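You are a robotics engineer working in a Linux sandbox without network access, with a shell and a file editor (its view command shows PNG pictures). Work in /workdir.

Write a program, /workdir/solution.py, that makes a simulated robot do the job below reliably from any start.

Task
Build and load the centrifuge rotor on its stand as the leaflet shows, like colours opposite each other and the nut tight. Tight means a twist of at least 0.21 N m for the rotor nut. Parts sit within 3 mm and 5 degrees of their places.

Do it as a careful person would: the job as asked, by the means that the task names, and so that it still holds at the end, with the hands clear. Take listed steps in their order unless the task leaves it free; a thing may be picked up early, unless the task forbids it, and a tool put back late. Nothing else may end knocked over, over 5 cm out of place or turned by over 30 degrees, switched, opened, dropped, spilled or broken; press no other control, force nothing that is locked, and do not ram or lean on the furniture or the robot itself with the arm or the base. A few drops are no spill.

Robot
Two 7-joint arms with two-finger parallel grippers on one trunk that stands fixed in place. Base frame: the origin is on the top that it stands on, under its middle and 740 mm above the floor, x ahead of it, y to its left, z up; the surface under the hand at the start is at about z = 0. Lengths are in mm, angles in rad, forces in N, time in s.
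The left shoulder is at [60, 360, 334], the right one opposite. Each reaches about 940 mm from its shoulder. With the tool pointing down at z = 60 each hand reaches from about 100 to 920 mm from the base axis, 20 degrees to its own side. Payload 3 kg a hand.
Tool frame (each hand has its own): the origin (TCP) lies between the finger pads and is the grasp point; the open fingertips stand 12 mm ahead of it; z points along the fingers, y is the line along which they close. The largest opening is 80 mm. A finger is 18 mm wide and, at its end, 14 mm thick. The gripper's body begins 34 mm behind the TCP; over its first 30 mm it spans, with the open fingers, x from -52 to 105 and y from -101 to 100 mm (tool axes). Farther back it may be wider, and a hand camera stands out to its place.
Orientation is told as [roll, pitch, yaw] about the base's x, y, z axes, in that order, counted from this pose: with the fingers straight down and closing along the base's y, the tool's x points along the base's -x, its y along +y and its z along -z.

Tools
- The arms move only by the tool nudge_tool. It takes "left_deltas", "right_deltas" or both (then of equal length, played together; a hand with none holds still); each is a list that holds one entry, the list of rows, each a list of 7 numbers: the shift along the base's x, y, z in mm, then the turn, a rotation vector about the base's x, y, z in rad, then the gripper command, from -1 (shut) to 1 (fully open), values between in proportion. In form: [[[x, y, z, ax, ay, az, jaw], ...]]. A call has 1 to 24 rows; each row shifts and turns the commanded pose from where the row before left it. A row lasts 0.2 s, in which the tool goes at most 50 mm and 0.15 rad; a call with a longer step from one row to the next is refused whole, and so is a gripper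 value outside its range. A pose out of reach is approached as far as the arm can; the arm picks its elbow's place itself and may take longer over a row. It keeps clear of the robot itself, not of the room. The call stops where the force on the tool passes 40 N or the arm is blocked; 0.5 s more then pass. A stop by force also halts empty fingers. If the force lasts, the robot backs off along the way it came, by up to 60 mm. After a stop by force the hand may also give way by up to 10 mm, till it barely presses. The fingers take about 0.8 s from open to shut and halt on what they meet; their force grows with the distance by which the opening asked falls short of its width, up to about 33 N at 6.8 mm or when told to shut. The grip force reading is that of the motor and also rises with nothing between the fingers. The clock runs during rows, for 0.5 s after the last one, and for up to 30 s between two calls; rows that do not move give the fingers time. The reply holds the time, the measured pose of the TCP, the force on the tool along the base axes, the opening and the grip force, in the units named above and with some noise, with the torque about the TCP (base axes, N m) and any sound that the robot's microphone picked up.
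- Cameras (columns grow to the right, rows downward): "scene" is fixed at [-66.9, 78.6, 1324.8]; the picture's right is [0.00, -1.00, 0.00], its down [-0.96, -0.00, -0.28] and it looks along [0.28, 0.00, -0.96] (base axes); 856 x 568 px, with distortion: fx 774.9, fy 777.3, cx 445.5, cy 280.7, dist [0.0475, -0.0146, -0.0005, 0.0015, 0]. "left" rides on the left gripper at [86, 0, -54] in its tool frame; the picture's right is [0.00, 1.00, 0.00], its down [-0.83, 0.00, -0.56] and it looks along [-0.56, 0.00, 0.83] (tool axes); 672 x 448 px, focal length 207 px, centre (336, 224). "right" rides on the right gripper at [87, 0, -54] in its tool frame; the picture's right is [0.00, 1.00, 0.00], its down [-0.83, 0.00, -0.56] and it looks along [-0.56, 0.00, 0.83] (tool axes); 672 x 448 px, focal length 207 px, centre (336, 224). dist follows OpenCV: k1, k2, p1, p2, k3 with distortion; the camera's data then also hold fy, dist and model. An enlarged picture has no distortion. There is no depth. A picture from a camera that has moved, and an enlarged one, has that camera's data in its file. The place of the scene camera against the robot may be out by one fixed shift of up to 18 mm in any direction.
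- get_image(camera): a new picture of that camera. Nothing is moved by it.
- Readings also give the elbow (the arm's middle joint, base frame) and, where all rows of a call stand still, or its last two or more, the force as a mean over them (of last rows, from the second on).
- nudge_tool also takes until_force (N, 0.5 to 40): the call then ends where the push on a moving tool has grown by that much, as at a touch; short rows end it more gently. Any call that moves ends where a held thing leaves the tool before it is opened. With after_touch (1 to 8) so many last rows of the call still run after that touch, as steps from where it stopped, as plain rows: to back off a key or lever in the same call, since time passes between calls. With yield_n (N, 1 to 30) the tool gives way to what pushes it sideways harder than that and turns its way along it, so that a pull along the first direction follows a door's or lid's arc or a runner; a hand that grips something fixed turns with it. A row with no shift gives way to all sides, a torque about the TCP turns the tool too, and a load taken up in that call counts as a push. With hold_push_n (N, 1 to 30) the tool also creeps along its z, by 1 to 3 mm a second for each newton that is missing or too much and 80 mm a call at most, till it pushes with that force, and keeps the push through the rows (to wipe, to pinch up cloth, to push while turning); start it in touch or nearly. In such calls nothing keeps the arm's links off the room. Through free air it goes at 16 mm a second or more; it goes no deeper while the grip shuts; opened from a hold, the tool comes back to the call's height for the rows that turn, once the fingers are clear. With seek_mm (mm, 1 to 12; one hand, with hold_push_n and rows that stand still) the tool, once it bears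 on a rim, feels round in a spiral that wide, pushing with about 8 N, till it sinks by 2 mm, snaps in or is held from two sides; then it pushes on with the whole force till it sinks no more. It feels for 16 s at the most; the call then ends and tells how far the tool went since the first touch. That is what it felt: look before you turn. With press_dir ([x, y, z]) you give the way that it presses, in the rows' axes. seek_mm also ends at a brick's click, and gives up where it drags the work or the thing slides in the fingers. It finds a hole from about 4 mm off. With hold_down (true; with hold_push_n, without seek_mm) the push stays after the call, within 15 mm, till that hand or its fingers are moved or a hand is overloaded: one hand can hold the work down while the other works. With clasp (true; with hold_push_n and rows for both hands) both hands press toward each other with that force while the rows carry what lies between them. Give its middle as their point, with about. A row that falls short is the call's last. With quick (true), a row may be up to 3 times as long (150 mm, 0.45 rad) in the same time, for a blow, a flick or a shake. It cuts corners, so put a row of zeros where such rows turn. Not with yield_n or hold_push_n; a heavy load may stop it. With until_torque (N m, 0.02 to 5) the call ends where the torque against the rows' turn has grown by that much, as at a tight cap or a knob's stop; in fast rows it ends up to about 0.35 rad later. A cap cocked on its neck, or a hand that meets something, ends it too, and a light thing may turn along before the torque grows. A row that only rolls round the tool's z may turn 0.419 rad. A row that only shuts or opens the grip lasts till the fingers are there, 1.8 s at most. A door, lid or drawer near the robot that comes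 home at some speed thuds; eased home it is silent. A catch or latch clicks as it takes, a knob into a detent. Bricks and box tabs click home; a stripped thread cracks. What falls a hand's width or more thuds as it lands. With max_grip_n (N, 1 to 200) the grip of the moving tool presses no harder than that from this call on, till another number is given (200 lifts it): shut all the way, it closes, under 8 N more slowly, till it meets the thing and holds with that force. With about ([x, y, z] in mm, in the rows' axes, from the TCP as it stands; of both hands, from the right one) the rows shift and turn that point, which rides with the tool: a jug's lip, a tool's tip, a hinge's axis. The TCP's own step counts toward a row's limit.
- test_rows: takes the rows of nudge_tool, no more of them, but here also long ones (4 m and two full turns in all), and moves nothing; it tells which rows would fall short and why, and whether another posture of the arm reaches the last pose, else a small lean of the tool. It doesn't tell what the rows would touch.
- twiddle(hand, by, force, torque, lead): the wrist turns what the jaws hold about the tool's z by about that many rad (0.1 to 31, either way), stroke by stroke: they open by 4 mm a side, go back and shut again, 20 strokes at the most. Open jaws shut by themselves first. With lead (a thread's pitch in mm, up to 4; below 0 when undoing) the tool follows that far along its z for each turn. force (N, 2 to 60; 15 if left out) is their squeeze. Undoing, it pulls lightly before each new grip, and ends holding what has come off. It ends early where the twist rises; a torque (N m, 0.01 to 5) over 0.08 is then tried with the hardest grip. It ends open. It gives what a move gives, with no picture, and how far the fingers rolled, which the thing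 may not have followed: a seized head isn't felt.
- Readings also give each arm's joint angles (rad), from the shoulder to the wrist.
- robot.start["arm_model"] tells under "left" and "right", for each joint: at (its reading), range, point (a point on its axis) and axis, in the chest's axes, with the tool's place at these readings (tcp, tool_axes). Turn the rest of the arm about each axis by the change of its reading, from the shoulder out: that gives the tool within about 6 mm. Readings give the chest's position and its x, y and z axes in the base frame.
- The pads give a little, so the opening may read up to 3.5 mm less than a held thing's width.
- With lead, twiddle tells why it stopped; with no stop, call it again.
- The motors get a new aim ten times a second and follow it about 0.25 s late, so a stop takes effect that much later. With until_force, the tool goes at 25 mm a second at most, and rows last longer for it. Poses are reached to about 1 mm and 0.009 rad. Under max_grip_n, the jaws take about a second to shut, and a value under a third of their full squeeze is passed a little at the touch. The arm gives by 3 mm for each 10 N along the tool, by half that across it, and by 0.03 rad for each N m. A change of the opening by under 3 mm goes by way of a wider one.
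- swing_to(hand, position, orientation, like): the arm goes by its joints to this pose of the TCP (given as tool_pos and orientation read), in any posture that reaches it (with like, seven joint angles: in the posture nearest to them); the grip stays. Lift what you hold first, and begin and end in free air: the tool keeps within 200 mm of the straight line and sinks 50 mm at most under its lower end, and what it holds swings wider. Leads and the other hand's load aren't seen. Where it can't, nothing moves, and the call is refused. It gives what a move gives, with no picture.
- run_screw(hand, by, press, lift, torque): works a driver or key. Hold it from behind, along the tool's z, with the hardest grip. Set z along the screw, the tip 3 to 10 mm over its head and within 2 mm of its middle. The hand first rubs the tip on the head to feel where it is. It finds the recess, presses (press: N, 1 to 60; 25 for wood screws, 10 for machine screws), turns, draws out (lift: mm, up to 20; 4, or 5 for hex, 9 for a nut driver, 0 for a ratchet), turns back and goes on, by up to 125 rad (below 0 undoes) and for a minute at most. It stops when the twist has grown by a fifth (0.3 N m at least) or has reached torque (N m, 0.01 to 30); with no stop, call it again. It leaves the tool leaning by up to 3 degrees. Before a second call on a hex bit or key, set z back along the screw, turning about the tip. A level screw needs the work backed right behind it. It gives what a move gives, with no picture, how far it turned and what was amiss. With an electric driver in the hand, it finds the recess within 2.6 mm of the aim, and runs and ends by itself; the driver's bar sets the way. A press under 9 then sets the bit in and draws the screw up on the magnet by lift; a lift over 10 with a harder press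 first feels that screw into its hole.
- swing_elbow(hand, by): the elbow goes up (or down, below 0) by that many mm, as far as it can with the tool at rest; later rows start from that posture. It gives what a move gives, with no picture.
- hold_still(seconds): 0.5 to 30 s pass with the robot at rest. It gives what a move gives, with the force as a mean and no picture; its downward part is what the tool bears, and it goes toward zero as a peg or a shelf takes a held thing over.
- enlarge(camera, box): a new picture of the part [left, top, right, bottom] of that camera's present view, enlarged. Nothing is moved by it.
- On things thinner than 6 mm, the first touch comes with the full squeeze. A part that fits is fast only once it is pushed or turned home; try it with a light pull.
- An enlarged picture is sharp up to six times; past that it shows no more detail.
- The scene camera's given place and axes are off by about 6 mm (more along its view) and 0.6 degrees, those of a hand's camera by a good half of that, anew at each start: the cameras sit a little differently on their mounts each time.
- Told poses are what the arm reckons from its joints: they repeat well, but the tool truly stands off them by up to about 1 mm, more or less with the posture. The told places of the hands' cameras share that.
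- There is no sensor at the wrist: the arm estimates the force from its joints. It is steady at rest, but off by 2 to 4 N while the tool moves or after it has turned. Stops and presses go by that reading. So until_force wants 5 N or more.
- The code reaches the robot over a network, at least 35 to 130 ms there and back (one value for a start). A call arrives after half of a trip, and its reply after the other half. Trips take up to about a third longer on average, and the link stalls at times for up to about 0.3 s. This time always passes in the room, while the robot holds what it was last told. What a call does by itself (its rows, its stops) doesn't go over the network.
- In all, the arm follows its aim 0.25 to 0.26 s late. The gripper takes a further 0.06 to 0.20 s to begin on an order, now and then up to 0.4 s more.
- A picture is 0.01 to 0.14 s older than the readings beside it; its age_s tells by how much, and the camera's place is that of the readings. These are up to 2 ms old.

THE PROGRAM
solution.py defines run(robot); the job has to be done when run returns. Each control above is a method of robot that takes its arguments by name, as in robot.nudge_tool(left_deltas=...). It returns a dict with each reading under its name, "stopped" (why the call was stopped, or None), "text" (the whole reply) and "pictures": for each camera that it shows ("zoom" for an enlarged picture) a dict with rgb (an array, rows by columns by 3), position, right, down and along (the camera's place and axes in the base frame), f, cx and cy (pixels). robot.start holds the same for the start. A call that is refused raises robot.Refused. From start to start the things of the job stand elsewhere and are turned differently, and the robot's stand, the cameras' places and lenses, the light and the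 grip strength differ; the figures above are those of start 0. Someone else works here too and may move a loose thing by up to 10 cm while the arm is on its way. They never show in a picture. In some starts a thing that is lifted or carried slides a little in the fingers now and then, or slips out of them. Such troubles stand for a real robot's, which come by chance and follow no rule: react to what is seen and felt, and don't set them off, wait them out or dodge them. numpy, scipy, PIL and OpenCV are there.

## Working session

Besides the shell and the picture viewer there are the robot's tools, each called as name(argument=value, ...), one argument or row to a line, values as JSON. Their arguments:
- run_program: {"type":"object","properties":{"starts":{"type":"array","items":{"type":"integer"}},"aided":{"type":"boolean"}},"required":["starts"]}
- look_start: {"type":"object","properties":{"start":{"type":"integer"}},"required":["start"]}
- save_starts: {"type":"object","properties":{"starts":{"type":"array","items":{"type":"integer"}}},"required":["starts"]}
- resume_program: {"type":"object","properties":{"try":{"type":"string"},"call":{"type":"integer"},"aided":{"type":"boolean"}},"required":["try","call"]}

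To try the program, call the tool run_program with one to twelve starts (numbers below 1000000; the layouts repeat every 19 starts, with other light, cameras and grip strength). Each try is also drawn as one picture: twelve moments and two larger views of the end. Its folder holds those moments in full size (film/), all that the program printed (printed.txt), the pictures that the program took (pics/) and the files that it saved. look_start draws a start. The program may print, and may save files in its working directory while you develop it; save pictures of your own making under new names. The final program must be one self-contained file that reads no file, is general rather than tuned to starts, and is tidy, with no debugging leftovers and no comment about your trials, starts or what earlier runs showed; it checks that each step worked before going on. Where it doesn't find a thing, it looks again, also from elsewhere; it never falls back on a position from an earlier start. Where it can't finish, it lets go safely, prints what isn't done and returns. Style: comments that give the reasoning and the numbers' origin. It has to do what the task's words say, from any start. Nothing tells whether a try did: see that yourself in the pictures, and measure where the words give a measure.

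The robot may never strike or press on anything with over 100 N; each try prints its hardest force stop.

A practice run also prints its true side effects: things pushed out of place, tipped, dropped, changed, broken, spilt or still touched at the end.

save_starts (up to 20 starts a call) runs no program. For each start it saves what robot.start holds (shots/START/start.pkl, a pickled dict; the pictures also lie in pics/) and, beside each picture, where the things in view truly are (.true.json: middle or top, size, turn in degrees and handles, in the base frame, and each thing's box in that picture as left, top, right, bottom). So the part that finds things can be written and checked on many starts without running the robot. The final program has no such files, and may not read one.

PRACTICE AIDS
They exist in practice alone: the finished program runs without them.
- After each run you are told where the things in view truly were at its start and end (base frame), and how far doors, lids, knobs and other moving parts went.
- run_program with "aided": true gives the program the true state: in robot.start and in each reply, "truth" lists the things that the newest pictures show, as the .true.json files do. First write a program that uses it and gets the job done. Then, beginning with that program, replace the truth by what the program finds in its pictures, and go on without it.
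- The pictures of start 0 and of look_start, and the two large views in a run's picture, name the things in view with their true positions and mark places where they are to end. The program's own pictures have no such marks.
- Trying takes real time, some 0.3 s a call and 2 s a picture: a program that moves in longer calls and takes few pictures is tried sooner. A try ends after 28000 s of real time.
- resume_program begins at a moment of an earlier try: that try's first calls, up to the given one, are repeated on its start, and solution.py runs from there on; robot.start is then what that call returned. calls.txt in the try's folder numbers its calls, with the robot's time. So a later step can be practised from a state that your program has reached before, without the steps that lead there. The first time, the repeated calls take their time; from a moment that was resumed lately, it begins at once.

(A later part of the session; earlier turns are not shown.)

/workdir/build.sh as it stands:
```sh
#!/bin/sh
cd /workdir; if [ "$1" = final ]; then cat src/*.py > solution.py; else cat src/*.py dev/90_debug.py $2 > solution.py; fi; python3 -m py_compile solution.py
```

```bash
cd /workdir && cat src/45_survey.py src/60_plan.py; cat dev/90_debug.py
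```

```text
# ------------------------------------------------------------------------------------------------
# Survey: finding things in wide pictures of the hand cameras
# ------------------------------------------------------------------------------------------------

CELL = 3.0  # about what a pixel of a wide picture covers at the far side of the bench


def grid(low, high):
    """Points on the bench top, CELL apart."""
    return np.stack(np.meshgrid(*(np.arange(a, b, CELL) for a, b in zip(low, high)), [0.0], indexing="ij"), -1)[:, :, 0]


def patch(reach):
    """A square grid with a point at its very middle."""
    reach = CELL * np.ceil(reach / CELL)
    return grid((-reach, -reach), (reach + 1, reach + 1))


GROUND = grid((-80, -780), (800, 780))  # all that the two hands can reach

# Colours as ranges of log(red / green), log(blue / green) and log brightness, each less that of
# the blue-grey mat, which takes out a camera's cast and exposure. Neutral grey is (0.13, -0.12).
COLOURS = {
    "mat": [((-0.1, 0.08), (-0.08, 0.1), (-1.0, 1.0))],
    "grey": [((0.06, 0.25), (-0.25, 0.0), (-0.6, 2.0))],
    "black": [((0.065, 0.25), (-0.25, 0.1), (-3.0, -0.3)), ((-0.1, 0.25), (-0.25, 0.15), (-3.0, -0.85))],
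    "teal": [((-0.6, -0.1), (-0.2, 0.1), (-2.0, 1.0))],
    "gold": [((0.1, 0.65), (-2.0, -0.35), (-2.0, 1.5))],
    "red": [((0.45, 3.0), (-0.3, 0.2), (-3.0, 1.0))],
    "green": [((-2.0, -0.12), (-3.0, -0.45), (-3.0, 1.0))],
    "purple": [((0.3, 1.0), (0.3, 1.0), (-2.0, 1.0))],
}


class Overview(View):
    """A wide picture, with the robot's own parts masked and the rest sorted by colour."""

    def __init__(self, picture, mount, robot_balls):
        super().__init__(dict(picture, rgb=picture["rgb"][:283]), mount)  # the camera's own fingers begin at this row
        sphere = unit(np.array(list(itertools.product((-1, -0.3, 0.3, 1), repeat=3))))
        for ball in robot_balls:
            if (ball[:3] - self.eye) @ self.axes[:, 2] > ball[3]:
                rim = np.clip(self.project(ball[:3] + ball[3] * sphere), -5000, 5000)
                cv2.fillConvexPoly(self.clear, cv2.convexHull(rim.astype(np.int32)), 0)
        tone = np.log(cv2.GaussianBlur(self.rgb.astype(np.float32), (0, 0), 0.8) + 10)
        hue = np.dstack([tone[..., 0] - tone[..., 1], tone[..., 2] - tone[..., 1], tone.mean(-1)])
        # The mat is the bluest thing that covers much of the picture.
        seen = hue[self.clear > 0][::7]
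        self.hue = hue - np.median(seen[np.abs(seen[:, 1] - np.percentile(seen[:, 1], 88)) < 0.04], 0)

    def coloured(self, colour):
        """Two channels: where the colour is seen, and where anything is."""
        inside = np.any([np.all((self.hue > low) & (self.hue < high), -1)
                         for low, high in map(np.transpose, COLOURS[colour])], 0)
        return np.dstack([inside * self.clear, self.clear]).astype(np.float32)


def votes(views, colour, points):
    """For a grid of points: how many views show the colour there, and how many see them at all."""
    return np.moveaxis(sum(sample(view.coloured(colour), view.project(points)) for view in views), -1, 0)


def contrast(shown, seen, inside, border):
    """At each cell: the colour's share inside a template, less its share in the template's border."""
    kernels = [(mask / mask.sum()).astype(np.float32) for mask in (inside, border)]
    shares = [cv2.filter2D(shown, -1, k) / (cv2.filter2D(seen, -1, k) + 0.2) for k in kernels]
    return shares[0] - shares[1]


def peaks(scores, ground, least, apart, most):
    """The best places in a stack of maps, `apart` from each other, as (score, map's number, point)."""
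    best, found = scores.max(0), []
    while len(found) < most and best.max() > least:
        cell = np.unravel_index(best.argmax(), best.shape)
        found.append((best[cell], scores[:, cell[0], cell[1]].argmax(), ground[cell]))
        best[length(ground - ground[cell]) < apart] = -1
    return found


def resting(kind, lying):
    """The poses in which a part may rest at the origin: upright, or on its side with its top round there."""
    if not lying:
        yaws = np.arange(0, np.pi / 2, 0.13) if kind.square else [0.0]
        return [Part(kind, kind.rest * UP, turn(yaw * UP)) for yaw in yaws]
    return [Part(kind, kind.radius * UP - (kind.height - 11.5) * axes[:, 2], axes)
            for axes in turn(np.outer(YAWS, UP)) @ turn((np.pi / 2 - kind.slope) * Y)]


def spot(kind, views, ground=GROUND, mishaps=()):
    """Upright parts of a kind or, given the places of mishaps, lying ones, as (merit, Part).

    Colour proposes: at each height the part's section should have it, and a border round that not.
    The likeness of the outline, drawn into every view, is the other half. A true part's merit is about 1.
    """
    lying = len(mishaps) > 0
    poses, levels = resting(kind, lying), [kind.radius] if lying else kind.rest + np.array(kind.levels)
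    scores = np.zeros((len(poses), *ground.shape[:2]))
    for z in levels:
        shown, seen = votes(views, kind.colour, ground + z * UP)
        points = patch((kind.height if lying else kind.reach) + 12) + (z - 2) * UP
        for score, pose in zip(scores, poses):
            section = pose.holds(points) & ((points - pose.position) @ pose.axes[:, 2] > kind.levels[0] - 7)
            section = section if kind.square else ndimage.binary_fill_holes(section)
            border = ndimage.binary_dilation(section, iterations=3) & ~ndimage.binary_dilation(section)
            score += contrast(shown, seen, section, border) / len(levels)
    if lying:  # parts topple or fall next to a hand, so even a faint one there is worth a close look
        scores += 0.25 * (scores > 0.1) - length(ground[..., None, :2] - np.array(mishaps)[:, :2]).min(-1) / 1000
    # A lying tube shows its colour at the cap alone, which doesn't tell which way it points.
    swing = (np.pi if kind is TUBE else 0.2) if lying else 0.1 * kind.square
    found, freedoms = [], shifts(9 * X, 9 * Y) + (turns(swing * UP) if swing else [])
    for score, number, point in peaks(scores, ground, 0.15, 30, 16):
        part = Part(kind, point + poses[number].position, poses[number].axes)
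        part, like = search(part, views, freedoms, (), part.at((kind.height - 5 * lying) * UP))
        found.append((score + like, part))
    return found


def leaflets(views, left_wall):
    """Boxes for the leaflets: sheets 420 by 297 mm that lean back by 27 degrees, found by their foot."""
    shown, seen = votes(views, "grey", GROUND) * (GROUND[..., 1] < left_wall - 10)  # the wall is grey too
    yaws, scores = np.linspace(-0.2, 0.2, 17), []
    for yaw in yaws:
        depth, aside, _ = np.moveaxis(patch(240) @ turn(yaw * UP), -1, 0)
        sheet = (depth > 0) & (depth < 15) & (np.abs(aside) < 210)
        scores.append(contrast(shown, seen, sheet, (np.abs(depth) < 15) & (np.abs(aside) < 235) & ~sheet))
    boxes = []
    for _, number, foot in peaks(np.array(scores), GROUND, 0.6, 420, 2):
        axes = turn(yaws[number] * UP) @ turn(np.radians(27) * Y)
        boxes.append((foot + axes @ [70, 0, 150], axes, np.array([70, 220, 150])))
    return boxes


def walls(views):
    """The x of the wall behind and the y of the one on the left: where the mat ends."""
    shown, seen = votes(views, "mat", GROUND)
    mat = ndimage.binary_opening(shown > 0.6 * seen + 0.3, iterations=3)
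    return GROUND[mat][:, :2].max(0)


def clutter(views, bench):
    """Distances from the things that the bench doesn't list (cartons, another kit), on a 3D grid.

    From the ground up, a place is taken as filled till the mat shows through it. The tallest
    carton has 75 mm. Scraps under 2 cm are shadows, or corners that no view sees into.
    """
    heights, distance = np.arange(0, 200, 15.0), np.inf
    taken = (GROUND[..., 0] > 150) & (bench.gap(GROUND[..., None, :] + 10 * UP, np.zeros(1), table=False) > 20)
    for z in heights[heights < 80]:
        shown, seen = votes(views, "mat", GROUND + z * UP)
        taken = ndimage.binary_opening(taken & (shown < 0.25 * seen), iterations=3)
        aside = ndimage.distance_transform_edt(~taken, sampling=CELL)
        distance = np.minimum(distance, np.hypot(aside[..., None], heights - z) - 8)  # half a level's height
    return lambda points: ndimage.map_coordinates(
        distance, np.moveaxis((points - GROUND[0, 0]) / (CELL, CELL, 15), -1, 0), order=1, mode="nearest")


def survey(views, bench, wanted):
    """Fill the bench in from wide pictures. wanted tells how many parts of each kind are loose, big kinds first."""

    def doubt(pair):
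        merit, part = pair
        return 0.15 * sum(length(part.top - top) < 15 for top in bench.missed) - merit

    bench.loose, bench.clutter, bench.walls = [], None, walls(views)
    bench.boxes = leaflets(views, bench.walls[1])
    for kind, count in wanted.items():
        found = spot(kind, views) if count else []
        if count and kind.slope and bench.mishaps:
            found += spot(kind, views, mishaps=bench.mishaps)
        for merit, part in sorted(found, key=doubt):
            part = bench.propped(part) if bench.mishaps else part
            if merit > 0.55 and len(bench.of(kind)) < count and bench.has_room(part):
                bench.loose.append(part)
    bench.place_rack()
    bench.clutter = clutter(views, bench)


def strangers(view, bench, middle):
    """Loose parts that a view shows near a point, where the bench lists none."""
    ground = grid(middle[:2] - 170, middle[:2] + 170)
    return [part for kind in {part.kind for part in bench.loose} for merit, part in spot(kind, [view], ground)
            if merit > 0.9 and bench.has_room(part) and view.shows(view.project(part.corners())).mean() > 0.7
            and all(length(part.position - known.position) > 15 for known in bench.of(kind))]

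# ------------------------------------------------------------------------------------------------
# Planning: postures and paths that keep clear of the room and of the robot
# ------------------------------------------------------------------------------------------------

ROOM_GAP = 15.0   # kept from things on the way: the survey is good to a few mm, a path to about 10
ROBOT_GAP = 10.0  # the robot itself halts where an arm's balls are some 3 mm from its own shoulder
OTHER_ARM = 15.0  # and this much sooner at the other arm
JOINT_SLACK = 0.03


def robot_gap(hand, q, other_q):
    """Least distance of the arm from its own shoulder and from the other arm."""
    chain, other = hand.chain, hand.other.chain
    balls, near, far = chain.balls(q), chain.link <= 2, chain.link >= 5
    return np.minimum(gap(balls[..., near, :], chain.radius[near], balls[..., far, :], chain.radius[far]),
                      gap(balls, chain.radius, other.balls(other_q), other.radius) - OTHER_ARM)


def route(hand, goal, bench, rng):
    """Postures from the present one to `goal`, each reached from the last in a straight joint move."""
    chain, other = hand.chain, hand.other.chain
    gripper = np.vstack([GRIPPER, finger_balls(hand.width)])
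    load = hand.load_balls() if hand.held else gripper[-1:]

    def margins(q):
        """Gaps from the room, from the feet, from load to arms and between the arms; joint slack; minus the lean."""
        position, axes = chain.pose(q)
        borne = carried(load, position, axes), load[:, 3]
        moving = chain.mid_links(q), (carried(gripper, position, axes), gripper[:, 3]), borne
        upper = chain.link <= 4
        arms = (chain.balls(q)[..., upper, :], chain.radius[upper]), (other.balls(hand.other.q), other.radius)
        return np.stack([np.min([bench.gap(*balls) for balls in moving], 0),
                         np.min([bench.foot_gap(*balls) for balls in moving], 0),
                         np.min([gap(*borne, *balls) for balls in arms], 0),
                         robot_gap(hand, q, hand.other.q), chain.slack(q), -lean(-axes[..., 2])], -1)

    # Tight ends loosen a demand only next to themselves. The tool leans by 1 rad, or little more than at an end.
    ends = np.array([hand.q, goal])
    at_ends = margins(ends)
    wanted = np.array([ROOM_GAP, ROBOT_GAP, ROOM_GAP, ROBOT_GAP, JOINT_SLACK, min(-1, at_ends[:, -1].min() - 0.2)])
    lack = np.maximum(wanted - at_ends + [2, 1, 1, 2, 0.01, 0.02], 0)

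    def free(a, b):
        q = np.linspace(a, b, int(np.abs(b - a).max() / 0.035) + 2)
        nearness = np.clip(2 - np.abs(q[:, None] - ends).max(-1) / 0.25, 0, 1)
        return bool(np.all(margins(q) >= wanted - (nearness[..., None] * lack).max(1)))

    def pruned(path):
        kept = [0]
        while kept[-1] < len(path) - 1:
            kept.append(next(j for j in range(len(path) - 1, kept[-1], -1)
                             if j == kept[-1] + 1 or free(path[kept[-1]], path[j])))
        return [path[j] for j in kept[1:]]

    # Mostly it is enough to rise at both ends.
    position, axes = chain.pose(ends)
    for height in (0, 150, 220, 290, 360):
        raised, found = chain.solve(np.maximum(position, [-np.inf, -np.inf, height]), axes, ends)
        path = [ends[0], *raised, goal]
        if found.all() and all(free(a, b) for a, b in zip(path, path[1:])):
            return pruned(path)
    # Else two random trees grow from the ends till they meet (RRT-Connect).
    trees = [([ends[0]], [None]), ([ends[1]], [None])]

    def grow(tree, aim):
        nodes, parents = tree
        nearest = int(length(np.array(nodes) - aim).argmin())
        way = aim - nodes[nearest]
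        node = nodes[nearest] + way * min(1, 0.5 / max(length(way), 1e-9))
        if not free(nodes[nearest], node):
            return None
        nodes.append(node)
        parents.append(nearest)
        return node

    def branch(tree):
        index, nodes = len(tree[0]) - 1, []
        while index is not None:
            nodes.append(tree[0][index])
            index = tree[1][index]
        return nodes

    for attempt in range(3000):
        mine, theirs = trees[attempt % 2], trees[1 - attempt % 2]
        aim = ends[0] + rng.uniform(-0.1, 1.1) * (ends[1] - ends[0]) + rng.normal(0, rng.choice([0.3, 0.8]), 7)
        node = reached = grow(mine, aim)
        while reached is not None:
            reached = grow(theirs, node)
            if reached is not None and np.allclose(reached, node):
                return pruned(branch(trees[0])[::-1] + branch(trees[1])[1:])
    raise Setback(f"no clear path for the {hand.name} arm")


def travel(hand, goal, bench, rng):
    """Go to a posture. Long legs are cut up, so that swing_to stays on the path that was checked."""
    if np.abs(goal - hand.q).max() < 0.02:
        return
    for stop in route(hand, goal, bench, rng):
        pieces = int(np.ceil((np.abs(stop - hand.q) / [0.9, 0.7, 0.9, 0.7, 0.9, 0.9, 2.5]).max()))
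        for posture in np.linspace(hand.q, stop, pieces + 1)[1:]:
            hand.swing(posture)


def worry(value, least, easy):
    """A cost that is 0 from `easy` up, 1 at `least` and infinite below."""
    return np.where(value < least, np.inf, np.clip((easy - value) / (easy - least), 0, 1) ** 2)


def postures(hand, stations, axes, extra, bench, rng, wild):
    """Cost the ways in which an arm can pass straight through each row of TCP stations.

    stations is (ways, points, 3), axes (ways, 3, 3) and extra a cost that each way comes with.
    Plain postures are tried, or, with `wild`, a thousand with the elbow or wrist swung round:
    only those reach the ground next to a shoulder. Returns costs, way numbers and postures.
    """
    chain, way = hand.chain, np.arange(len(stations))
    if wild:
        liking = np.exp(extra.min() - extra)
        way = rng.choice(way, 1000, p=liking / liking.sum())
    q = chain.plain(stations[way, 0], axes[way])
    if wild:
        swivel, flip = rng.normal(0, 0.7, len(way)), rng.uniform(-2.8, 2.8, len(way)) * (rng.random(len(way)) < 0.6)
        q += np.outer(swivel, [1, 0, -1, 0, 0, 0, 0]) + np.outer(flip, [0, 0, 0, 0, 1, 0, -1])
        q += rng.normal(0, 0.25, q.shape)
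        q[:, 5] -= 0.3 * np.abs(flip)
    path = []
    for i in range(stations.shape[1]):
        q, found = chain.solve(stations[way, i], axes[way], q)
        if i == 0:
            q = wrap(q - chain.range.mean(1)) + chain.range.mean(1)
        keep = found & (chain.slack(q) >= JOINT_SLACK)
        way, q, path = way[keep], q[keep], [p[keep] for p in (*path, q)]
        if not len(way):
            return np.zeros(0), way, None
    path = np.stack(path, 1)
    other_q = hand.other.chain.parked(stations[0, 0])
    oddness = np.abs(path[:, 0] - chain.plain(stations[way, 0], axes[way])) @ [0.3, 0, 0.3, 0, 0.8, 0, 0]
    links = chain.mid_links(path)
    cost = (extra[way] + oddness + 0.05 * path[:, 0, 6] ** 2 + 1.5 * worry(chain.slack(path).min(1), JOINT_SLACK, 0.3)
            + 3 * worry(batched(lambda q: robot_gap(hand, q, other_q), path, 30).min(1), ROBOT_GAP, 40)
            + 3 * worry(bench.gap(*links).min(1), ROOM_GAP, 50) + 3 * worry(bench.foot_gap(*links).min(1), 0, 15))
    return cost, way, path


Way = collections.namedtuple("Way", "hand number postures cost")


def choose(hands, stations, axes, extra, bench, rng):
    """The cheapest Way, with its postures at the stations, or None if there is no way at all."""
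    usable = np.flatnonzero(np.isfinite(extra))
    best, lowest = None, np.inf
    for wild in (False, True, True) if len(usable) else ():
        for hand in hands:
            cost, way, path = postures(hand, stations[usable], axes[usable], extra[usable], bench, rng, wild)
            if len(cost) and cost.min() < lowest:
                lowest = cost.min()
                best = Way(hand, usable[way[cost.argmin()]], path[cost.argmin()], lowest)
        if lowest < extra[usable].min() + 1.2:  # an odd posture would hardly do better
            break
    return best



# ---------------- debugging layer (practice only) ----------------
import pickle as _pk, time as _tm, os as _os
_LOG=open('log.txt','a'); _ST={'n':0,'truth':{},'t':0,'last':{}}
def _p(*a):
    print('[%.0f]'%_ST['t'],*[np.round(x,2).tolist() if isinstance(x,np.ndarray) else round(float(x),2) if isinstance(x,(float,np.floating)) else x for x in a],file=_LOG,flush=True)
_fit=fit
def fit(part,view,freedoms,others=(),pivot=None,fine=(),**k):
    r,l=_fit(part,view,freedoms,others,pivot,fine,**k)
    _ST['n']+=1; im=view.rgb[...,::-1].copy()
    for P,c in((part,(255,128,0)),(r,(0,255,255))):
        for u in view.project(P.at(P.outline(view,others)[0])): cv2.circle(im,(int(round(u[0])),int(round(u[1]))),0 if c[0] else 1,c,-1)
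    cv2.putText(im,'%d %s %.2f'%(_ST['n'],part.kind.name,l),(6,20),0,.7,(0,255,0),2); cv2.imwrite('fit%03d.jpg'%_ST['n'],im)
    pl=lambda P:(P.kind.name,P.position,P.axes,[(b.low,b.high) for b in P.kind.solids] if P.kind.name=='screen' else 0)
    _pk.dump(dict(png=cv2.imencode('.jpg',view.rgb,[1,98])[1],eye=view.eye,axes=view.axes,f=view.f,centre=view.centre,part=pl(part),others=[pl(o) for o in others],freedoms=freedoms,fine=fine,pivot=pivot,res=pl(r),like=l),open('fit%03d.pkl'%_ST['n'],'wb'))
    if part.kind is not STAND or len(fine)!=3: _p('  fit',_ST['n'],part.kind.name,l,'top',r.top,'d',r.top-part.top,'turn',np.degrees(turn_between(part.axes,r.axes)))
    return r,l
_read=Hand.read
def _rd(self,reply):
    _ST['t']=reply.get('time',0); self.force=np.array(reply[self.name+'_ft_force']); self.moment=np.array(reply[self.name+'_moment']); self.gf=reply[self.name+'_grasp_force']
    r=_read(self,reply)
    if reply.get('stopped') or 'sound' in str(reply.get('text','')).lower(): _p('  STOP',self.name,reply.get('stopped'),self.position,'F',self.force,'w',self.width,[l for l in reply['text'].split('\n') if 'sound' in l.lower() or 'hear' in l.lower()])
    return r
Hand.read=_rd
_glide=Hand.glide
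def _gl(self,position,axes=None,step=20.0,**o):
    r=_glide(self,position,axes,step,**o)
    _p('  glide',self.name,'at',self.position,'miss',self.position-position,'rot',0 if axes is None else np.degrees(turn_between(axes,self.axes)),'F',self.force,'w',self.width)
    return r
Hand.glide=_gl
def _wrapm(cls,name,after=None):
    f=getattr(cls,name)
    def g(self,*a,**k):
        t=_tm.process_time(); r=f(self,*a,**k)
        _p(name,*(after(self,r,*a) if after else ()),'cpu',_tm.process_time()-t); return r
    setattr(cls,name,g)
_wrapm(Job,'look_around',lambda s,r:['mounts',[np.round(h.mount*[1,1,1,1000,1000,1000],1).tolist() for h in s.hands],[(p.kind.name[:5]+'_LY'*int(p.lying),*p.position[:2].round().astype(int).tolist()) for p in s.bench.loose],'stand',s.bench.stand.position])
def _way(r):
    if not r: return ['NONE']
    ax=r.hand.chain.pose(r.postures[0])[1]
    return [r.hand.name,'yaw',np.degrees(bearing(ax[:,1])-np.pi/2),'lean',np.degrees(lean(-ax[:,2])),'cost',r.cost,r.postures[0]]
_wrapm(Job,'plan_pick',lambda s,r,part,b:[part.kind.name+(' LYING' if part.lying else '')+('' if b is s.bench else ' LATER'),part.position]+_way(r)+(['rough skew',np.degrees(grip_number(part,r.number).skew)] if r and grip_number(part,r.number).rough else []))
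_survey=survey
def survey(views,bench,wanted):
    _pk.dump(dict(views=[dict(png=cv2.imencode('.jpg',v.rgb,[1,98])[1],eye=v.eye,axes=v.axes,f=v.f,centre=v.centre,clear=np.packbits(v.clear)) for v in views],wanted={k.name:n for k,n in wanted.items()},
        fitted=[(p.kind.name,p.position,p.axes) for p in [bench.stand,*bench.fitted]],truth=dict(_ST['last'])),open('survey_%03d.pkl'%_CALLS[0],'wb'))
    return _survey(views,bench,wanted)
_reach=Job.reach
def _rc(self,hand,position,axes):
    t=_tm.process_time(); r=_reach(self,hand,position,axes)
    if not r or abs(hand.q[2])>0.35 or abs(hand.q[4])>0.35: _p('  NOTE reach',hand.name,position.round(),r,hand.q,'cpu',_tm.process_time()-t)
    return r
Job.reach=_rc
_wrapm(Job,'check_grip',lambda s,r,hand,*a:['held',hand.held.position,'tilt',np.degrees(lean(hand.held.axes[:,2]*[1,1,-1]))])
_wrapm(Job,'calibrate',lambda s,r,hand,*a:[hand.name,r.position,np.degrees(r.yaw)])
_wrapm(Job,'plan_put',lambda s,r,hand,*a:['held',hand.held.position]+_way(r))
_route=route
def route(hand,goal,bench,rng):
    t=_tm.process_time(); r=_route(hand,goal,bench,rng)
    if len(r)>3 or _tm.process_time()-t>2: _p('  route',hand.name,len(r),'cpu',_tm.process_time()-t)
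    return r
_wrapm(Job,'put_down',lambda s,r,hand:[s.bench.loose[-1].position])
_wrapm(Job,'stroke',lambda s,r,hand,a,t:[a,t,round(float(r[0]),2),r[1],'nut',_ST.get('nut')])
_rows=Hand.rows
def _rw(self,rows,**o):
    r=_rows(self,rows,**o)
    if 'until_torque' in o: _p('  roll',self.position,'F',self.force,'grip',self.gf,'w',self.width)
    return r
Hand.rows=_rw
_wrapm(Job,'lay_out',lambda s,r,st:['NOTE',st.position,np.degrees(st.yaw)])
_str=strangers
def strangers(view,bench,middle):
    r=_str(view,bench,middle)
    if r: _p('  strangers',[(p.kind.name,p.position.round().tolist()) for p in r]); cv2.imwrite('str%03d.jpg'%_ST['n'],view.rgb[...,::-1])
    return r
_do=Job.do
_CALLS=[0]
class _Count:
    def __init__(s,r): s.r=r; s.start=r.start; s.Refused=r.Refused
    def __getattr__(s,n):
        f=getattr(s.r,n)
        def g(**k):
            r=f(**k); _CALLS[0]+=1
            T=r.get('truth') or []
            for t in (T.get('things',[]) if isinstance(T,dict) else T):
                if isinstance(t,dict) and any(w in t['name'] for w in ('rotor','tube','washer')):
                    if t['name']=='rotor nut': _ST['nut']=t['yaw']
                    key=(t['name'],*np.round(np.array(t['centre'])/6).tolist(),round(t.get('tilt',0)/5)); _ST['last'][key]=(_CALLS[0],t)
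                    if t.get('tilt',0)>8 and t['centre'][2]<40 and key not in _ST['truth']: _p('  TRUTH tilted',t['name'],t['centre'],t['tilt'],t['yaw'])
                    _ST['truth'][key]=1
            return r
        return g
def _save(job,tag):
    import zlib
    c,job.bench.clutter=job.bench.clutter,None
    pl=lambda P:None if P is None else (P.kind.name,P.position,P.axes)
    _pk.dump(dict(stand=pl(job.bench.stand),loose=[pl(p) for p in job.bench.loose],steps=[1]*(13-len(job.steps))+[None]*len(job.steps),boxes=job.bench.boxes,walls=job.bench.walls,rack=job.bench.rack,
        mounts=[h.mount for h in job.hands],opening=[h.opening for h in job.hands],held=[pl(h.held) for h in job.hands],start=_ST['start']),open('state_%s.pkl'%tag,'wb'))
    job.bench.clutter=c
def _dodo(self,step,*a):
    _p('STEP',13-len(self.steps)+self.steps.index(step),step.kind.name,'call',_CALLS[0]); _save(self,'%03d'%_CALLS[0])
    return _do(self,step,*a)
Job.do=_dodo
_RESUME=None
def _resume(robot):
    D=_pk.loads(_RESUME); now=robot.start; K={k.name:k for k in (STAND,YOKE,WASHER,NUT,BUCKET,RED,GREEN,TUBE)}
    mk=lambda t:None if t is None else Part(K[t[0]],t[1],t[2])
    _ST['start']=D['start']; robot.start=D['start']
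    for p in robot.start['pictures'].values(): p['rgb']=np.zeros((*p['shape'],3),np.uint8)
    job=Job(robot); b=job.bench
    b.stand,b.loose,b.boxes,b.walls,b.rack=mk(D['stand']),[mk(t) for t in D['loose']],D['boxes'],D['walls'],D['rack']
    job.steps=leaflet(b.stand); job.rounds=1
    for t in D['steps']:
        if t: b.fitted.append(job.steps.pop(0).part)
    for p in robot.start['pictures'].values(): p['rgb']=None
    for h,m,o,t in zip(job.hands,D['mounts'],D['opening'],D['held']):
        h.mount,h.opening,h.held=m,o,mk(t); h.lens=dict(h.lens,rgb=np.zeros((*h.lens['shape'],3),np.uint8))
    for h in job.hands: h.rest()
    return job
_run=run
def run(robot):
    import builtins
    pr=builtins.print
    def both(*a,**k):
        if 'file' not in k: _p('PRINT',*a)
        pr(*a,**k)
    globals()['print']=both
    robot=_Count(robot)
    if _RESUME: return globals().get('_experiment',lambda j:(j.work(True),j.withdraw(),print('left',len(j.steps))))(_resume(robot))
    _ST['start']={k:v for k,v in robot.start.items() if k!='truth'}
    _ST['start']['pictures']={k:dict(v,rgb=None,shape=v['rgb'].shape[:2]) for k,v in robot.start['pictures'].items()}
    _run(robot)
```

```bash
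cd /workdir && rm -rf v/src_final && cp -r src v/src_final && ./build.sh final && wc -l solution.py && grep -nE "open\(|pickle|imwrite|imread|truth|time\.|_p\(" solution.py; awk 'length>120' solution.py | wc -l; python3 -m pyflakes solution.py 2>&1 | head; md5sum solution.py; ls runs | tail -15; free -g; nproc
```

```text
1773 solution.py
1599:        may be 2 in truth, is turned on for 3 mm of thread, unless three strokes running stop at once.
0
python3.13: No module named pyflakes
476c66ef6d897fa9e607ec75fc0dd366  solution.py
052_start128
052_start129
052_start130
052_start131
053_start121
054_start1003
054_start1004
054_start104
054_start113
054_start121
054_start53
054_start82
054_start83
054_start88
054_start95
               total        used        free      shared  buff/cache   available
Mem:               3           0           3           0           0           3
Swap:              0           0           0
2
```

run_program(
  starts=[133,134,135,136,141,142,143,144,146,151],
)

```text
start 133: the program ran to its end; ended at 780 s after 483 calls; force stops 0; side effects: none; picture: runs/055_start133/film.png
truly, at the start (base frame, mm): rotor yoke middle [301.0, 298.0, 14.0], turned -114.0 degrees; clamp washer middle [525.0, 400.0, 4.0], turned -90.0 degrees; rotor bucket middle [402.0, -32.0, 43.0], turned -156.0 degrees; tube adapter middle [284.0, -57.0, 23.0], turned 170.0 degrees; rotor bucket middle [436.0, -189.0, 43.0], turned 171.0 degrees; tube adapter middle [158.0, -174.0, 23.0], turned -143.0 degrees; rotor bucket middle [520.0, -190.0, 43.0], turned -103.0 degrees; tube adapter middle [492.0, 7.0, 23.0], turned -15.0 degrees; rotor bucket middle [129.0, -62.0, 43.0], turned -133.0 degrees; tube adapter middle [250.0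, 15.0, 23.0], turned 54.0 degrees; purple-capped tube middle [482.0, 286.0, 64.0], turned -74.0 degrees; purple-capped tube middle [468.0, 332.0, 64.0], turned -74.0 degrees; rotor nut middle [476.0, 180.0, 8.0], turned 93.0 degrees; tube stand middle [475.0, 309.0, 33.0], turned -74.0 degrees; carton of spares middle [645.0, 540.0, 30.0], turned -90.0 degrees; leaflet middle [638.0, 100.0, 133.0], turned -92.0 degrees
truly, at the end (base frame, mm): rotor yoke middle [365.0, 90.0, 114.0], turned -90.0 degrees; clamp washer middle [366.0, 90.0, 132.0], turned -30.0 degrees; rotor bucket middle [429.0, 90.0, 80.0], turned 159.0 degrees; tube adapter middle [365.0, 27.0, 111.0], turned 169.0 degrees; rotor bucket middle [303.0, 90.0, 79.0], turned -175.0 degrees; tube adapter middle [304.0, 90.0, 111.0], turned -97.0 degrees; rotor bucket middle [365.0, 27.0, 80.0], turned -103.0 degrees; tube adapter middle [366.0, 152.0, 111.0], turned -90.0 degrees; rotor bucket middle [366.0, 152.0, 80.0], turned -89.0 degrees; tube adapter middle [429.0, 89.0, 111.0], turned 69.0 degrees; purple-capped tube middle [365.0, 152.0, 103.0], turned -104.0 degrees; purple-capped tube middle [365.0, 27.0, 103.0], turned -119.0 degrees; rotor nut middle [365.0, 90.0, 144.0], turned 151.0 degrees
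The rotor is built and loaded, and its nut is tight.

start 134: the program ran to its end; ended at 989 s after 592 calls; force stops 0; side effects: none; picture: runs/055_start134/film.png
truly, at the start (base frame, mm): rotor yoke middle [314.0, 179.0, 14.0], turned -90.0 degrees; clamp washer middle [90.0, 62.0, 4.0], turned 144.0 degrees; rotor bucket middle [403.0, -147.0, 43.0], turned -173.0 degrees; tube adapter middle [9.0, -133.0, 23.0], turned 106.0 degrees; rotor bucket middle [164.0, -4.0, 43.0], turned 176.0 degrees; tube adapter middle [96.0, -159.0, 23.0], turned 128.0 degrees; rotor bucket middle [324.0, -205.0, 43.0], turned -143.0 degrees; tube adapter middle [261.0, -273.0, 23.0], turned -15.0 degrees; rotor bucket middle [194.0, -181.0, 43.0], turned -155.0 degrees; tube adapter middle [304.0, -344.0, 23.0], turned -126.0 degrees; purple-capped tube middle [383.0, 298.0, 64.0], turned -103.0 degrees; purple-capped tube middle [394.0, 345.0, 64.0], turned -103.0 degrees; rotor nut middle [106.0, 199.0, 8.0], turned -96.0 degrees; carton of seals middle [480.0, -395.0, 20.0], turned -90.0 degrees; leaflet middle [578.0, -24.0, 133.0], turned -92.0 degrees; carton of wipes middle [595.0, -390.0, 38.0], turned -90.0 degrees
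truly, at the end (base frame, mm): rotor yoke middle [314.0, -10.0, 114.0], turned -91.0 degrees; clamp washer middle [315.0, -10.0, 132.0], turned 8.0 degrees; rotor bucket middle [377.0, -12.0, 80.0], turned -144.0 degrees; tube adapter middle [313.0, -73.0, 111.0], turned -75.0 degrees; rotor bucket middle [316.0, 53.0, 80.0], turned -156.0 degrees; tube adapter middle [378.0, -12.0, 111.0], turned -144.0 degrees; rotor bucket middle [313.0, -74.0, 80.0], turned -145.0 degrees; tube adapter middle [316.0, 53.0, 111.0], turned 34.0 degrees; rotor bucket middle [251.0, -9.0, 79.0], turned -122.0 degrees; tube adapter middle [250.0, -9.0, 111.0], turned -97.0 degrees; purple-capped tube middle [317.0, 53.0, 103.0], turned -105.0 degrees; purple-capped tube middle [312.0, -73.0, 103.0], turned -120.0 degrees; rotor nut middle [315.0, -10.0, 144.0], turned -131.0 degrees
The rotor is built and loaded, and its nut is tight.

start 135: the program ran to its end; ended at 901 s after 564 calls; force stops 0; side effects: none; picture: runs/055_start135/film.png
truly, at the start (base frame, mm): rotor yoke middle [364.0, 285.0, 14.0], turned -93.0 degrees; clamp washer middle [208.0, 220.0, 4.0], turned 56.0 degrees; rotor bucket middle [220.0, 54.0, 43.0], turned -122.0 degrees; tube adapter middle [182.0, -93.0, 23.0], turned 56.0 degrees; rotor bucket middle [174.0, -182.0, 43.0], turned 119.0 degrees; tube adapter middle [433.0, -205.0, 23.0], turned 89.0 degrees; rotor bucket middle [298.0, -296.0, 43.0], turned 118.0 degrees; tube adapter middle [472.0, -136.0, 23.0], turned 107.0 degrees; rotor bucket middle [356.0, -159.0, 43.0], turned -98.0 degrees; tube adapter middle [318.0, -88.0, 23.0], turned -83.0 degrees; purple-capped tube middle [419.0, 413.0, 64.0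], turned -95.0 degrees; purple-capped tube middle [423.0, 460.0, 64.0], turned -95.0 degrees; rotor nut middle [287.0, 419.0, 8.0], turned 34.0 degrees; tube stand middle [421.0, 436.0, 33.0], turned -95.0 degrees; leaflet middle [616.0, 99.0, 133.0], turned -92.0 degrees; carton of wipes middle [645.0, -290.0, 38.0], turned -90.0 degrees
truly, at the end (base frame, mm): rotor yoke middle [364.0, 90.0, 114.0], turned -93.0 degrees; clamp washer middle [365.0, 90.0, 132.0], turned 8.0 degrees; rotor bucket middle [427.0, 87.0, 80.0], turned -155.0 degrees; tube adapter middle [361.0, 27.0, 111.0], turned 83.0 degrees; rotor bucket middle [302.0, 93.0, 79.0], turned 161.0 degrees; tube adapter middle [303.0, 93.0, 111.0], turned 101.0 degrees; rotor bucket middle [361.0, 27.0, 80.0], turned 145.0 degrees; tube adapter middle [368.0, 153.0, 111.0], turned 134.0 degrees; rotor bucket middle [368.0, 153.0, 80.0], turned -86.0 degrees; tube adapter middle [428.0, 87.0, 111.0], turned -55.0 degrees; purple-capped tube middle [368.0, 153.0, 103.0], turned 172.0 degrees; purple-capped tube middle [361.0, 28.0, 103.0], turned -158.0 degrees; rotor nut middle [365.0, 90.0, 144.0], turned 127.0 degrees
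Setback at the nut: things have been moved near the nut.
The rotor is built and loaded, and its nut is tight.

start 136: the program ran to its end; ended at 909 s after 565 calls; force stops 0; side effects: none; picture: runs/055_start136/film.png
truly, at the start (base frame, mm): rotor yoke middle [329.0, 177.0, 14.0], turned -92.0 degrees; clamp washer middle [320.0, 381.0, 4.0], turned -27.0 degrees; rotor bucket middle [462.0, -155.0, 43.0], turned 177.0 degrees; tube adapter middle [472.0, -2.0, 23.0], turned -106.0 degrees; rotor bucket middle [373.0, -178.0, 43.0], turned -155.0 degrees; tube adapter middle [256.0, -100.0, 23.0], turned -93.0 degrees; rotor bucket middle [371.0, -427.0, 43.0], turned 42.0 degrees; tube adapter middle [185.0, 37.0, 23.0], turned 153.0 degrees; rotor bucket middle [305.0, -291.0, 43.0], turned -124.0 degrees; tube adapter middle [113.0, -56.0, 23.0], turned -9.0 degrees; purple-capped tube middle [478.0, 264.0, 64.0], turned -76.0 degrees; purple-capped tube middle [467.0, 311.0, 64.0], turned -76.0 degrees; rotor nut middle [98.0, 170.0, 8.0], turned -102.0 degrees; tube stand middle [473.0, 288.0, 33.0], turned -76.0 degrees; carton of spares middle [645.0, 440.0, 30.0], turned -90.0 degrees; carton of seals middle [530.0, -395.0, 20.0], turned -90.0 degrees
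truly, at the end (base frame, mm): rotor yoke middle [365.0, -10.0, 114.0], turned -91.0 degrees; clamp washer middle [365.0, -10.0, 132.0], turned -68.0 degrees; rotor bucket middle [429.0, -12.0, 80.0], turned -150.0 degrees; tube adapter middle [365.0, -73.0, 111.0], turned -106.0 degrees; rotor bucket middle [366.0, 52.0, 80.0], turned -155.0 degrees; tube adapter middle [429.0, -12.0, 111.0], turned -168.0 degrees; rotor bucket middle [365.0, -72.0, 80.0], turned 72.0 degrees; tube adapter middle [366.0, 52.0, 111.0], turned 152.0 degrees; rotor bucket middle [302.0, -11.0, 79.0], turned -91.0 degrees; tube adapter middle [302.0, -11.0, 111.0], turned 125.0 degrees; purple-capped tube middle [366.0, 53.0, 103.0], turned -91.0 degrees; purple-capped tube middle [365.0, -73.0, 103.0], turned -137.0 degrees; rotor nut middle [365.0, -10.0, 144.0], turned -123.0 degrees
Setback at the bucket: things have been moved near the bucket.
The rotor is built and loaded, and its nut is tight.

start 141: the program ran to its end; ended at 859 s after 523 calls; force stops 0; side effects: none; picture: runs/055_start141/film.png
truly, at the start (base frame, mm): rotor yoke middle [213.0, 330.0, 14.0], turned 2.0 degrees; clamp washer middle [316.0, -247.0, 4.0], turned -72.0 degrees; rotor bucket middle [228.0, -310.0, 43.0], turned 100.0 degrees; tube adapter middle [87.0, -141.0, 23.0], turned 119.0 degrees; rotor bucket middle [446.0, -160.0, 43.0], turned -171.0 degrees; tube adapter middle [220.0, 85.0, 23.0], turned 172.0 degrees; rotor bucket middle [425.0, -312.0, 43.0], turned 40.0 degrees; tube adapter middle [201.0, -163.0, 23.0], turned 13.0 degrees; rotor bucket middle [284.0, -161.0, 43.0], turned -101.0 degrees; tube adapter middle [495.0, -79.0, 23.0], turned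 11.0 degrees; purple-capped tube middle [365.0, 195.0, 64.0], turned -92.0 degrees; purple-capped tube middle [367.0, 243.0, 64.0], turned -92.0 degrees; rotor nut middle [545.0, 259.0, 8.0], turned 63.0 degrees; leaflet middle [646.0, -19.0, 133.0], turned -91.0 degrees; carton of seals middle [530.0, -395.0, 20.0], turned -90.0 degrees; carton of wipes middle [645.0, -390.0, 38.0], turned -90.0 degrees
truly, at the end (base frame, mm): rotor yoke middle [364.0, -10.0, 114.0], turned 0.0 degrees; clamp washer middle [365.0, -11.0, 132.0], turned 153.0 degrees; rotor bucket middle [301.0, -10.0, 79.0], turned -170.0 degrees; tube adapter middle [365.0, -73.0, 111.0], turned 164.0 degrees; rotor bucket middle [428.0, -10.0, 80.0], turned -142.0 degrees; tube adapter middle [301.0, -9.0, 111.0], turned -143.0 degrees; rotor bucket middle [365.0, -72.0, 80.0], turned 55.0 degrees; tube adapter middle [366.0, 53.0, 111.0], turned 43.0 degrees; rotor bucket middle [365.0, 53.0, 80.0], turned -71.0 degrees; tube adapter middle [428.0, -10.0, 111.0], turned -79.0 degrees; purple-capped tube middle [366.0, 54.0, 103.0], turned -108.0 degrees; purple-capped tube middle [365.0, -73.0, 103.0], turned -107.0 degrees; rotor nut middle [365.0, -10.0, 144.0], turned 62.0 degrees
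Setback at the nut: things have been moved near the nut.
The rotor is built and loaded, and its nut is tight.

start 142: the program ran to its end; ended at 831 s after 522 calls; force stops 0; side effects: none; picture: runs/055_start142/film.png
truly, at the start (base frame, mm): rotor yoke middle [336.0, 291.0, 14.0], turned -104.0 degrees; clamp washer middle [498.0, 126.0, 4.0], turned 68.0 degrees; rotor bucket middle [423.0, -159.0, 43.0], turned -55.0 degrees; tube adapter middle [139.0, -105.0, 23.0], turned 71.0 degrees; rotor bucket middle [321.0, -106.0, 43.0], turned -92.0 degrees; tube adapter middle [248.0, -39.0, 23.0], turned -65.0 degrees; rotor bucket middle [375.0, -279.0, 43.0], turned -21.0 degrees; tube adapter middle [339.0, -177.0, 23.0], turned -148.0 degrees; rotor bucket middle [97.0, -1.0, 43.0], turned 57.0 degrees; tube adapter middle [163.0, 100.0, 23.0], turned -143.0 degrees; purple-capped tube middle [485.0, 293.0, 64.0], turned -110.0 degrees; purple-capped tube middle [502.0, 338.0, 64.0], turned -110.0 degrees; rotor nut middle [248.0, 28.0, 8.0], turned -122.0 degrees; carton of wipes middle [645.0, -290.0, 38.0], turned -90.0 degrees; leaflet middle [645.0, 77.0, 133.0], turned -89.0 degrees; carton of seals middle [530.0, -295.0, 20.0], turned -90.0 degrees
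truly, at the end (base frame, mm): rotor yoke middle [365.0, 90.0, 114.0], turned -90.0 degrees; clamp washer middle [365.0, 90.0, 132.0], turned 38.0 degrees; rotor bucket middle [301.0, 90.0, 80.0], turned -40.0 degrees; tube adapter middle [365.0, 26.0, 111.0], turned 131.0 degrees; rotor bucket middle [428.0, 89.0, 80.0], turned -61.0 degrees; tube adapter middle [428.0, 89.0, 111.0], turned -109.0 degrees; rotor bucket middle [365.0, 26.0, 80.0], turned -6.0 degrees; tube adapter middle [365.0, 153.0, 111.0], turned -135.0 degrees; rotor bucket middle [364.0, 153.0, 80.0], turned -168.0 degrees; tube adapter middle [302.0, 91.0, 111.0], turned 113.0 degrees; purple-capped tube middle [367.0, 153.0, 103.0], turned -110.0 degrees; purple-capped tube middle [366.0, 27.0, 103.0], turned -155.0 degrees; rotor nut middle [365.0, 90.0, 144.0], turned -49.0 degrees
The rotor is built and loaded, and its nut is tight.

start 143: the program ran to its end; ended at 883 s after 573 calls; force stops 1, the hardest at 40 N; side effects: none; picture: runs/055_start143/film.png
truly, at the start (base frame, mm): rotor yoke middle [350.0, 304.0, 14.0], turned -89.0 degrees; clamp washer middle [197.0, 437.0, 4.0], turned -4.0 degrees; rotor bucket middle [377.0, -56.0, 43.0], turned -37.0 degrees; tube adapter middle [480.0, 114.0, 23.0], turned -33.0 degrees; rotor bucket middle [199.0, -135.0, 43.0], turned 141.0 degrees; tube adapter middle [434.0, -136.0, 23.0], turned 88.0 degrees; rotor bucket middle [487.0, -195.0, 43.0], turned -4.0 degrees; tube adapter middle [230.0, -53.0, 23.0], turned 165.0 degrees; rotor bucket middle [276.0, -223.0, 43.0], turned 7.0 degrees; tube adapter middle [224.0, 70.0, 23.0], turned -19.0 degrees; purple-capped tube middle [498.0, 384.0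, 64.0], turned -81.0 degrees; purple-capped tube middle [491.0, 431.0, 64.0], turned -81.0 degrees; rotor nut middle [205.0, 215.0, 8.0], turned 164.0 degrees; tube stand middle [494.0, 407.0, 33.0], turned -81.0 degrees; carton of spares middle [645.0, 540.0, 30.0], turned -90.0 degrees; leaflet middle [644.0, 95.0, 133.0], turned -89.0 degrees
truly, at the end (base frame, mm): rotor yoke middle [365.0, 90.0, 114.0], turned -90.0 degrees; clamp washer middle [365.0, 90.0, 132.0], turned -95.0 degrees; rotor bucket middle [428.0, 91.0, 80.0], turned -52.0 degrees; tube adapter middle [365.0, 153.0, 111.0], turned -34.0 degrees; rotor bucket middle [366.0, 153.0, 80.0], turned 172.0 degrees; tube adapter middle [302.0, 89.0, 111.0], turned 103.0 degrees; rotor bucket middle [366.0, 27.0, 80.0], turned -4.0 degrees; tube adapter middle [366.0, 27.0, 111.0], turned -165.0 degrees; rotor bucket middle [302.0, 90.0, 79.0], turned 37.0 degrees; tube adapter middle [428.0, 91.0, 111.0], turned -19.0 degrees; purple-capped tube middle [365.0, 152.0, 103.0], turned -50.0 degrees; purple-capped tube middle [365.0, 27.0, 103.0], turned -141.0 degrees; rotor nut middle [365.0, 90.0, 144.0], turned 158.0 degrees
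Setback at the red adapter: the left arm did not arrive (stopped (left hand): the force on the tool passed its limit at 40 N (the readings are from after the stop); the commanded pose is now the measured one).
The rotor is built and loaded, and its nut is tight.

start 144: the program ran to its end; ended at 841 s after 504 calls; force stops 0; side effects: none; picture: runs/055_start144/film.png
truly, at the start (base frame, mm): rotor yoke middle [329.0, 181.0, 14.0], turned -89.0 degrees; clamp washer middle [141.0, -21.0, 4.0], turned -87.0 degrees; rotor bucket middle [288.0, -422.0, 43.0], turned -87.0 degrees; tube adapter middle [289.0, -127.0, 23.0], turned 95.0 degrees; rotor bucket middle [528.0, -279.0, 43.0], turned 13.0 degrees; tube adapter middle [442.0, -346.0, 23.0], turned 129.0 degrees; rotor bucket middle [476.0, -168.0, 43.0], turned 20.0 degrees; tube adapter middle [217.0, -54.0, 23.0], turned 73.0 degrees; rotor bucket middle [369.0, -250.0, 43.0], turned 53.0 degrees; tube adapter middle [295.0, -194.0, 23.0], turned 46.0 degrees; purple-capped tube middle [523.0, 263.0, 64.0], turned -117.0 degrees; purple-capped tube middle [544.0, 306.0, 64.0], turned -117.0 degrees; rotor nut middle [256.0, 378.0, 8.0], turned 175.0 degrees; tube stand middle [533.0, 284.0, 33.0], turned -117.0 degrees; leaflet middle [639.0, 0.0, 133.0], turned -89.0 degrees; carton of spares middle [645.0, 440.0, 30.0], turned -90.0 degrees
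truly, at the end (base frame, mm): rotor yoke middle [366.0, -10.0, 114.0], turned -90.0 degrees; clamp washer middle [366.0, -10.0, 132.0], turned 122.0 degrees; rotor bucket middle [365.0, -73.0, 80.0], turned -178.0 degrees; tube adapter middle [365.0, -73.0, 111.0], turned 5.0 degrees; rotor bucket middle [302.0, -9.0, 79.0], turned 30.0 degrees; tube adapter middle [303.0, -8.0, 111.0], turned 158.0 degrees; rotor bucket middle [429.0, -9.0, 80.0], turned 35.0 degrees; tube adapter middle [366.0, 53.0, 111.0], turned 27.0 degrees; rotor bucket middle [366.0, 52.0, 79.0], turned 64.0 degrees; tube adapter middle [429.0, -10.0, 111.0], turned 60.0 degrees; purple-capped tube middle [365.0, 54.0, 103.0], turned -102.0 degrees; purple-capped tube middle [365.0, -73.0, 103.0], turned -154.0 degrees; rotor nut middle [365.0, -10.0, 144.0], turned -71.0 degrees
The rotor is built and loaded, and its nut is tight.

start 146: the program ran to its end; ended at 760 s after 475 calls; force stops 0; side effects: none; picture: runs/055_start146/film.png
truly, at the start (base frame, mm): rotor yoke middle [342.0, 293.0, 14.0], turned -83.0 degrees; clamp washer middle [242.0, -10.0, 4.0], turned -144.0 degrees; rotor bucket middle [496.0, 90.0, 43.0], turned 20.0 degrees; tube adapter middle [495.0, 17.0, 23.0], turned -118.0 degrees; rotor bucket middle [380.0, -266.0, 43.0], turned 26.0 degrees; tube adapter middle [401.0, -72.0, 23.0], turned 113.0 degrees; rotor bucket middle [497.0, -158.0, 43.0], turned -73.0 degrees; tube adapter middle [119.0, -141.0, 23.0], turned -13.0 degrees; rotor bucket middle [327.0, -46.0, 43.0], turned -6.0 degrees; tube adapter middle [137.0, 197.0, 23.0], turned -137.0 degrees; purple-capped tube middle [523.0, 363.0, 64.0], turned -116.0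 degrees; purple-capped tube middle [544.0, 406.0, 64.0], turned -116.0 degrees; rotor nut middle [167.0, 76.0, 8.0], turned -179.0 degrees; tube stand middle [533.0, 385.0, 33.0], turned -116.0 degrees; leaflet middle [639.0, 90.0, 133.0], turned -90.0 degrees; carton of spares middle [645.0, 540.0, 30.0], turned -90.0 degrees
truly, at the end (base frame, mm): rotor yoke middle [365.0, 90.0, 114.0], turned -90.0 degrees; clamp washer middle [365.0, 90.0, 132.0], turned -101.0 degrees; rotor bucket middle [429.0, 91.0, 80.0], turned 34.0 degrees; tube adapter middle [365.0, 154.0, 111.0], turned 167.0 degrees; rotor bucket middle [366.0, 26.0, 80.0], turned 41.0 degrees; tube adapter middle [429.0, 91.0, 111.0], turned 83.0 degrees; rotor bucket middle [302.0, 90.0, 79.0], turned -74.0 degrees; tube adapter middle [366.0, 26.0, 111.0], turned 47.0 degrees; rotor bucket middle [365.0, 154.0, 80.0], turned 24.0 degrees; tube adapter middle [302.0, 90.0, 111.0], turned 178.0 degrees; purple-capped tube middle [364.0, 154.0, 103.0], turned 109.0 degrees; purple-capped tube middle [365.0, 27.0, 103.0], turned -161.0 degrees; rotor nut middle [365.0, 90.0, 144.0], turned -137.0 degrees
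The rotor is built and loaded, and its nut is tight.

start 151: the program ran to its end; ended at 750 s after 483 calls; force stops 0; side effects: none; picture: runs/055_start151/film.png
truly, at the start (base frame, mm): rotor yoke middle [337.0, 275.0, 14.0], turned -92.0 degrees; clamp washer middle [467.0, 493.0, 4.0], turned 144.0 degrees; rotor bucket middle [180.0, 60.0, 43.0], turned -173.0 degrees; tube adapter middle [300.0, -327.0, 23.0], turned 113.0 degrees; rotor bucket middle [384.0, -242.0, 43.0], turned -101.0 degrees; tube adapter middle [499.0, -7.0, 23.0], turned -84.0 degrees; rotor bucket middle [489.0, -101.0, 43.0], turned 144.0 degrees; tube adapter middle [127.0, -141.0, 23.0], turned 64.0 degrees; rotor bucket middle [406.0, -126.0, 43.0], turned 154.0 degrees; tube adapter middle [215.0, -73.0, 23.0], turned 137.0 degrees; purple-capped tube middle [484.0, 285.0, 64.0], turned -100.0 degrees; purple-capped tube middle [491.0, 332.0, 64.0], turned -100.0 degrees; rotor nut middle [144.0, 161.0, 8.0], turned 131.0 degrees; carton of wipes middle [645.0, -290.0, 38.0], turned -90.0 degrees; carton of seals middle [530.0, -295.0, 20.0], turned -90.0 degrees; tube stand middle [488.0, 308.0, 33.0], turned -100.0 degrees
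truly, at the end (base frame, mm): rotor yoke middle [365.0, 90.0, 114.0], turned -90.0 degrees; clamp washer middle [364.0, 90.0, 132.0], turned 85.0 degrees; rotor bucket middle [365.0, 153.0, 80.0], turned -173.0 degrees; tube adapter middle [366.0, 26.0, 111.0], turned 143.0 degrees; rotor bucket middle [366.0, 26.0, 80.0], turned -102.0 degrees; tube adapter middle [428.0, 91.0, 111.0], turned -39.0 degrees; rotor bucket middle [428.0, 91.0, 80.0], turned 159.0 degrees; tube adapter middle [365.0, 152.0, 111.0], turned 109.0 degrees; rotor bucket middle [303.0, 90.0, 80.0], turned 169.0 degrees; tube adapter middle [303.0, 90.0, 111.0], turned 167.0 degrees; purple-capped tube middle [365.0, 153.0, 103.0], turned -100.0 degrees; purple-capped tube middle [366.0, 27.0, 103.0], turned -145.0 degrees; rotor nut middle [365.0, 90.0, 144.0], turned 76.0 degrees
The rotor is built and loaded, and its nut is tight.
```

```bash
cd /workdir && ls runs/055_start143 | head -20; ls runs/055_start143/film; grep -n -i "force on the tool\|limit" runs/055_start143/calls.txt | head; head -5 runs/055_start143/calls.txt | cut -c1-300
```

```text
calls.txt
film
film.png
pics
printed.txt
solution.py
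00_0s.png
01_39s.png
02_64s.png
03_119s.png
04_166s.png
05_209s.png
06_296s.png
07_374s.png
08_523s.png
09_716s.png
10_795s.png
11_883s.png
1 1.2 s nudge_tool
2 2.1 s nudge_tool
3 3.7 s swing_to
4 5.2 s swing_to
5 7.5 s swing_to
```

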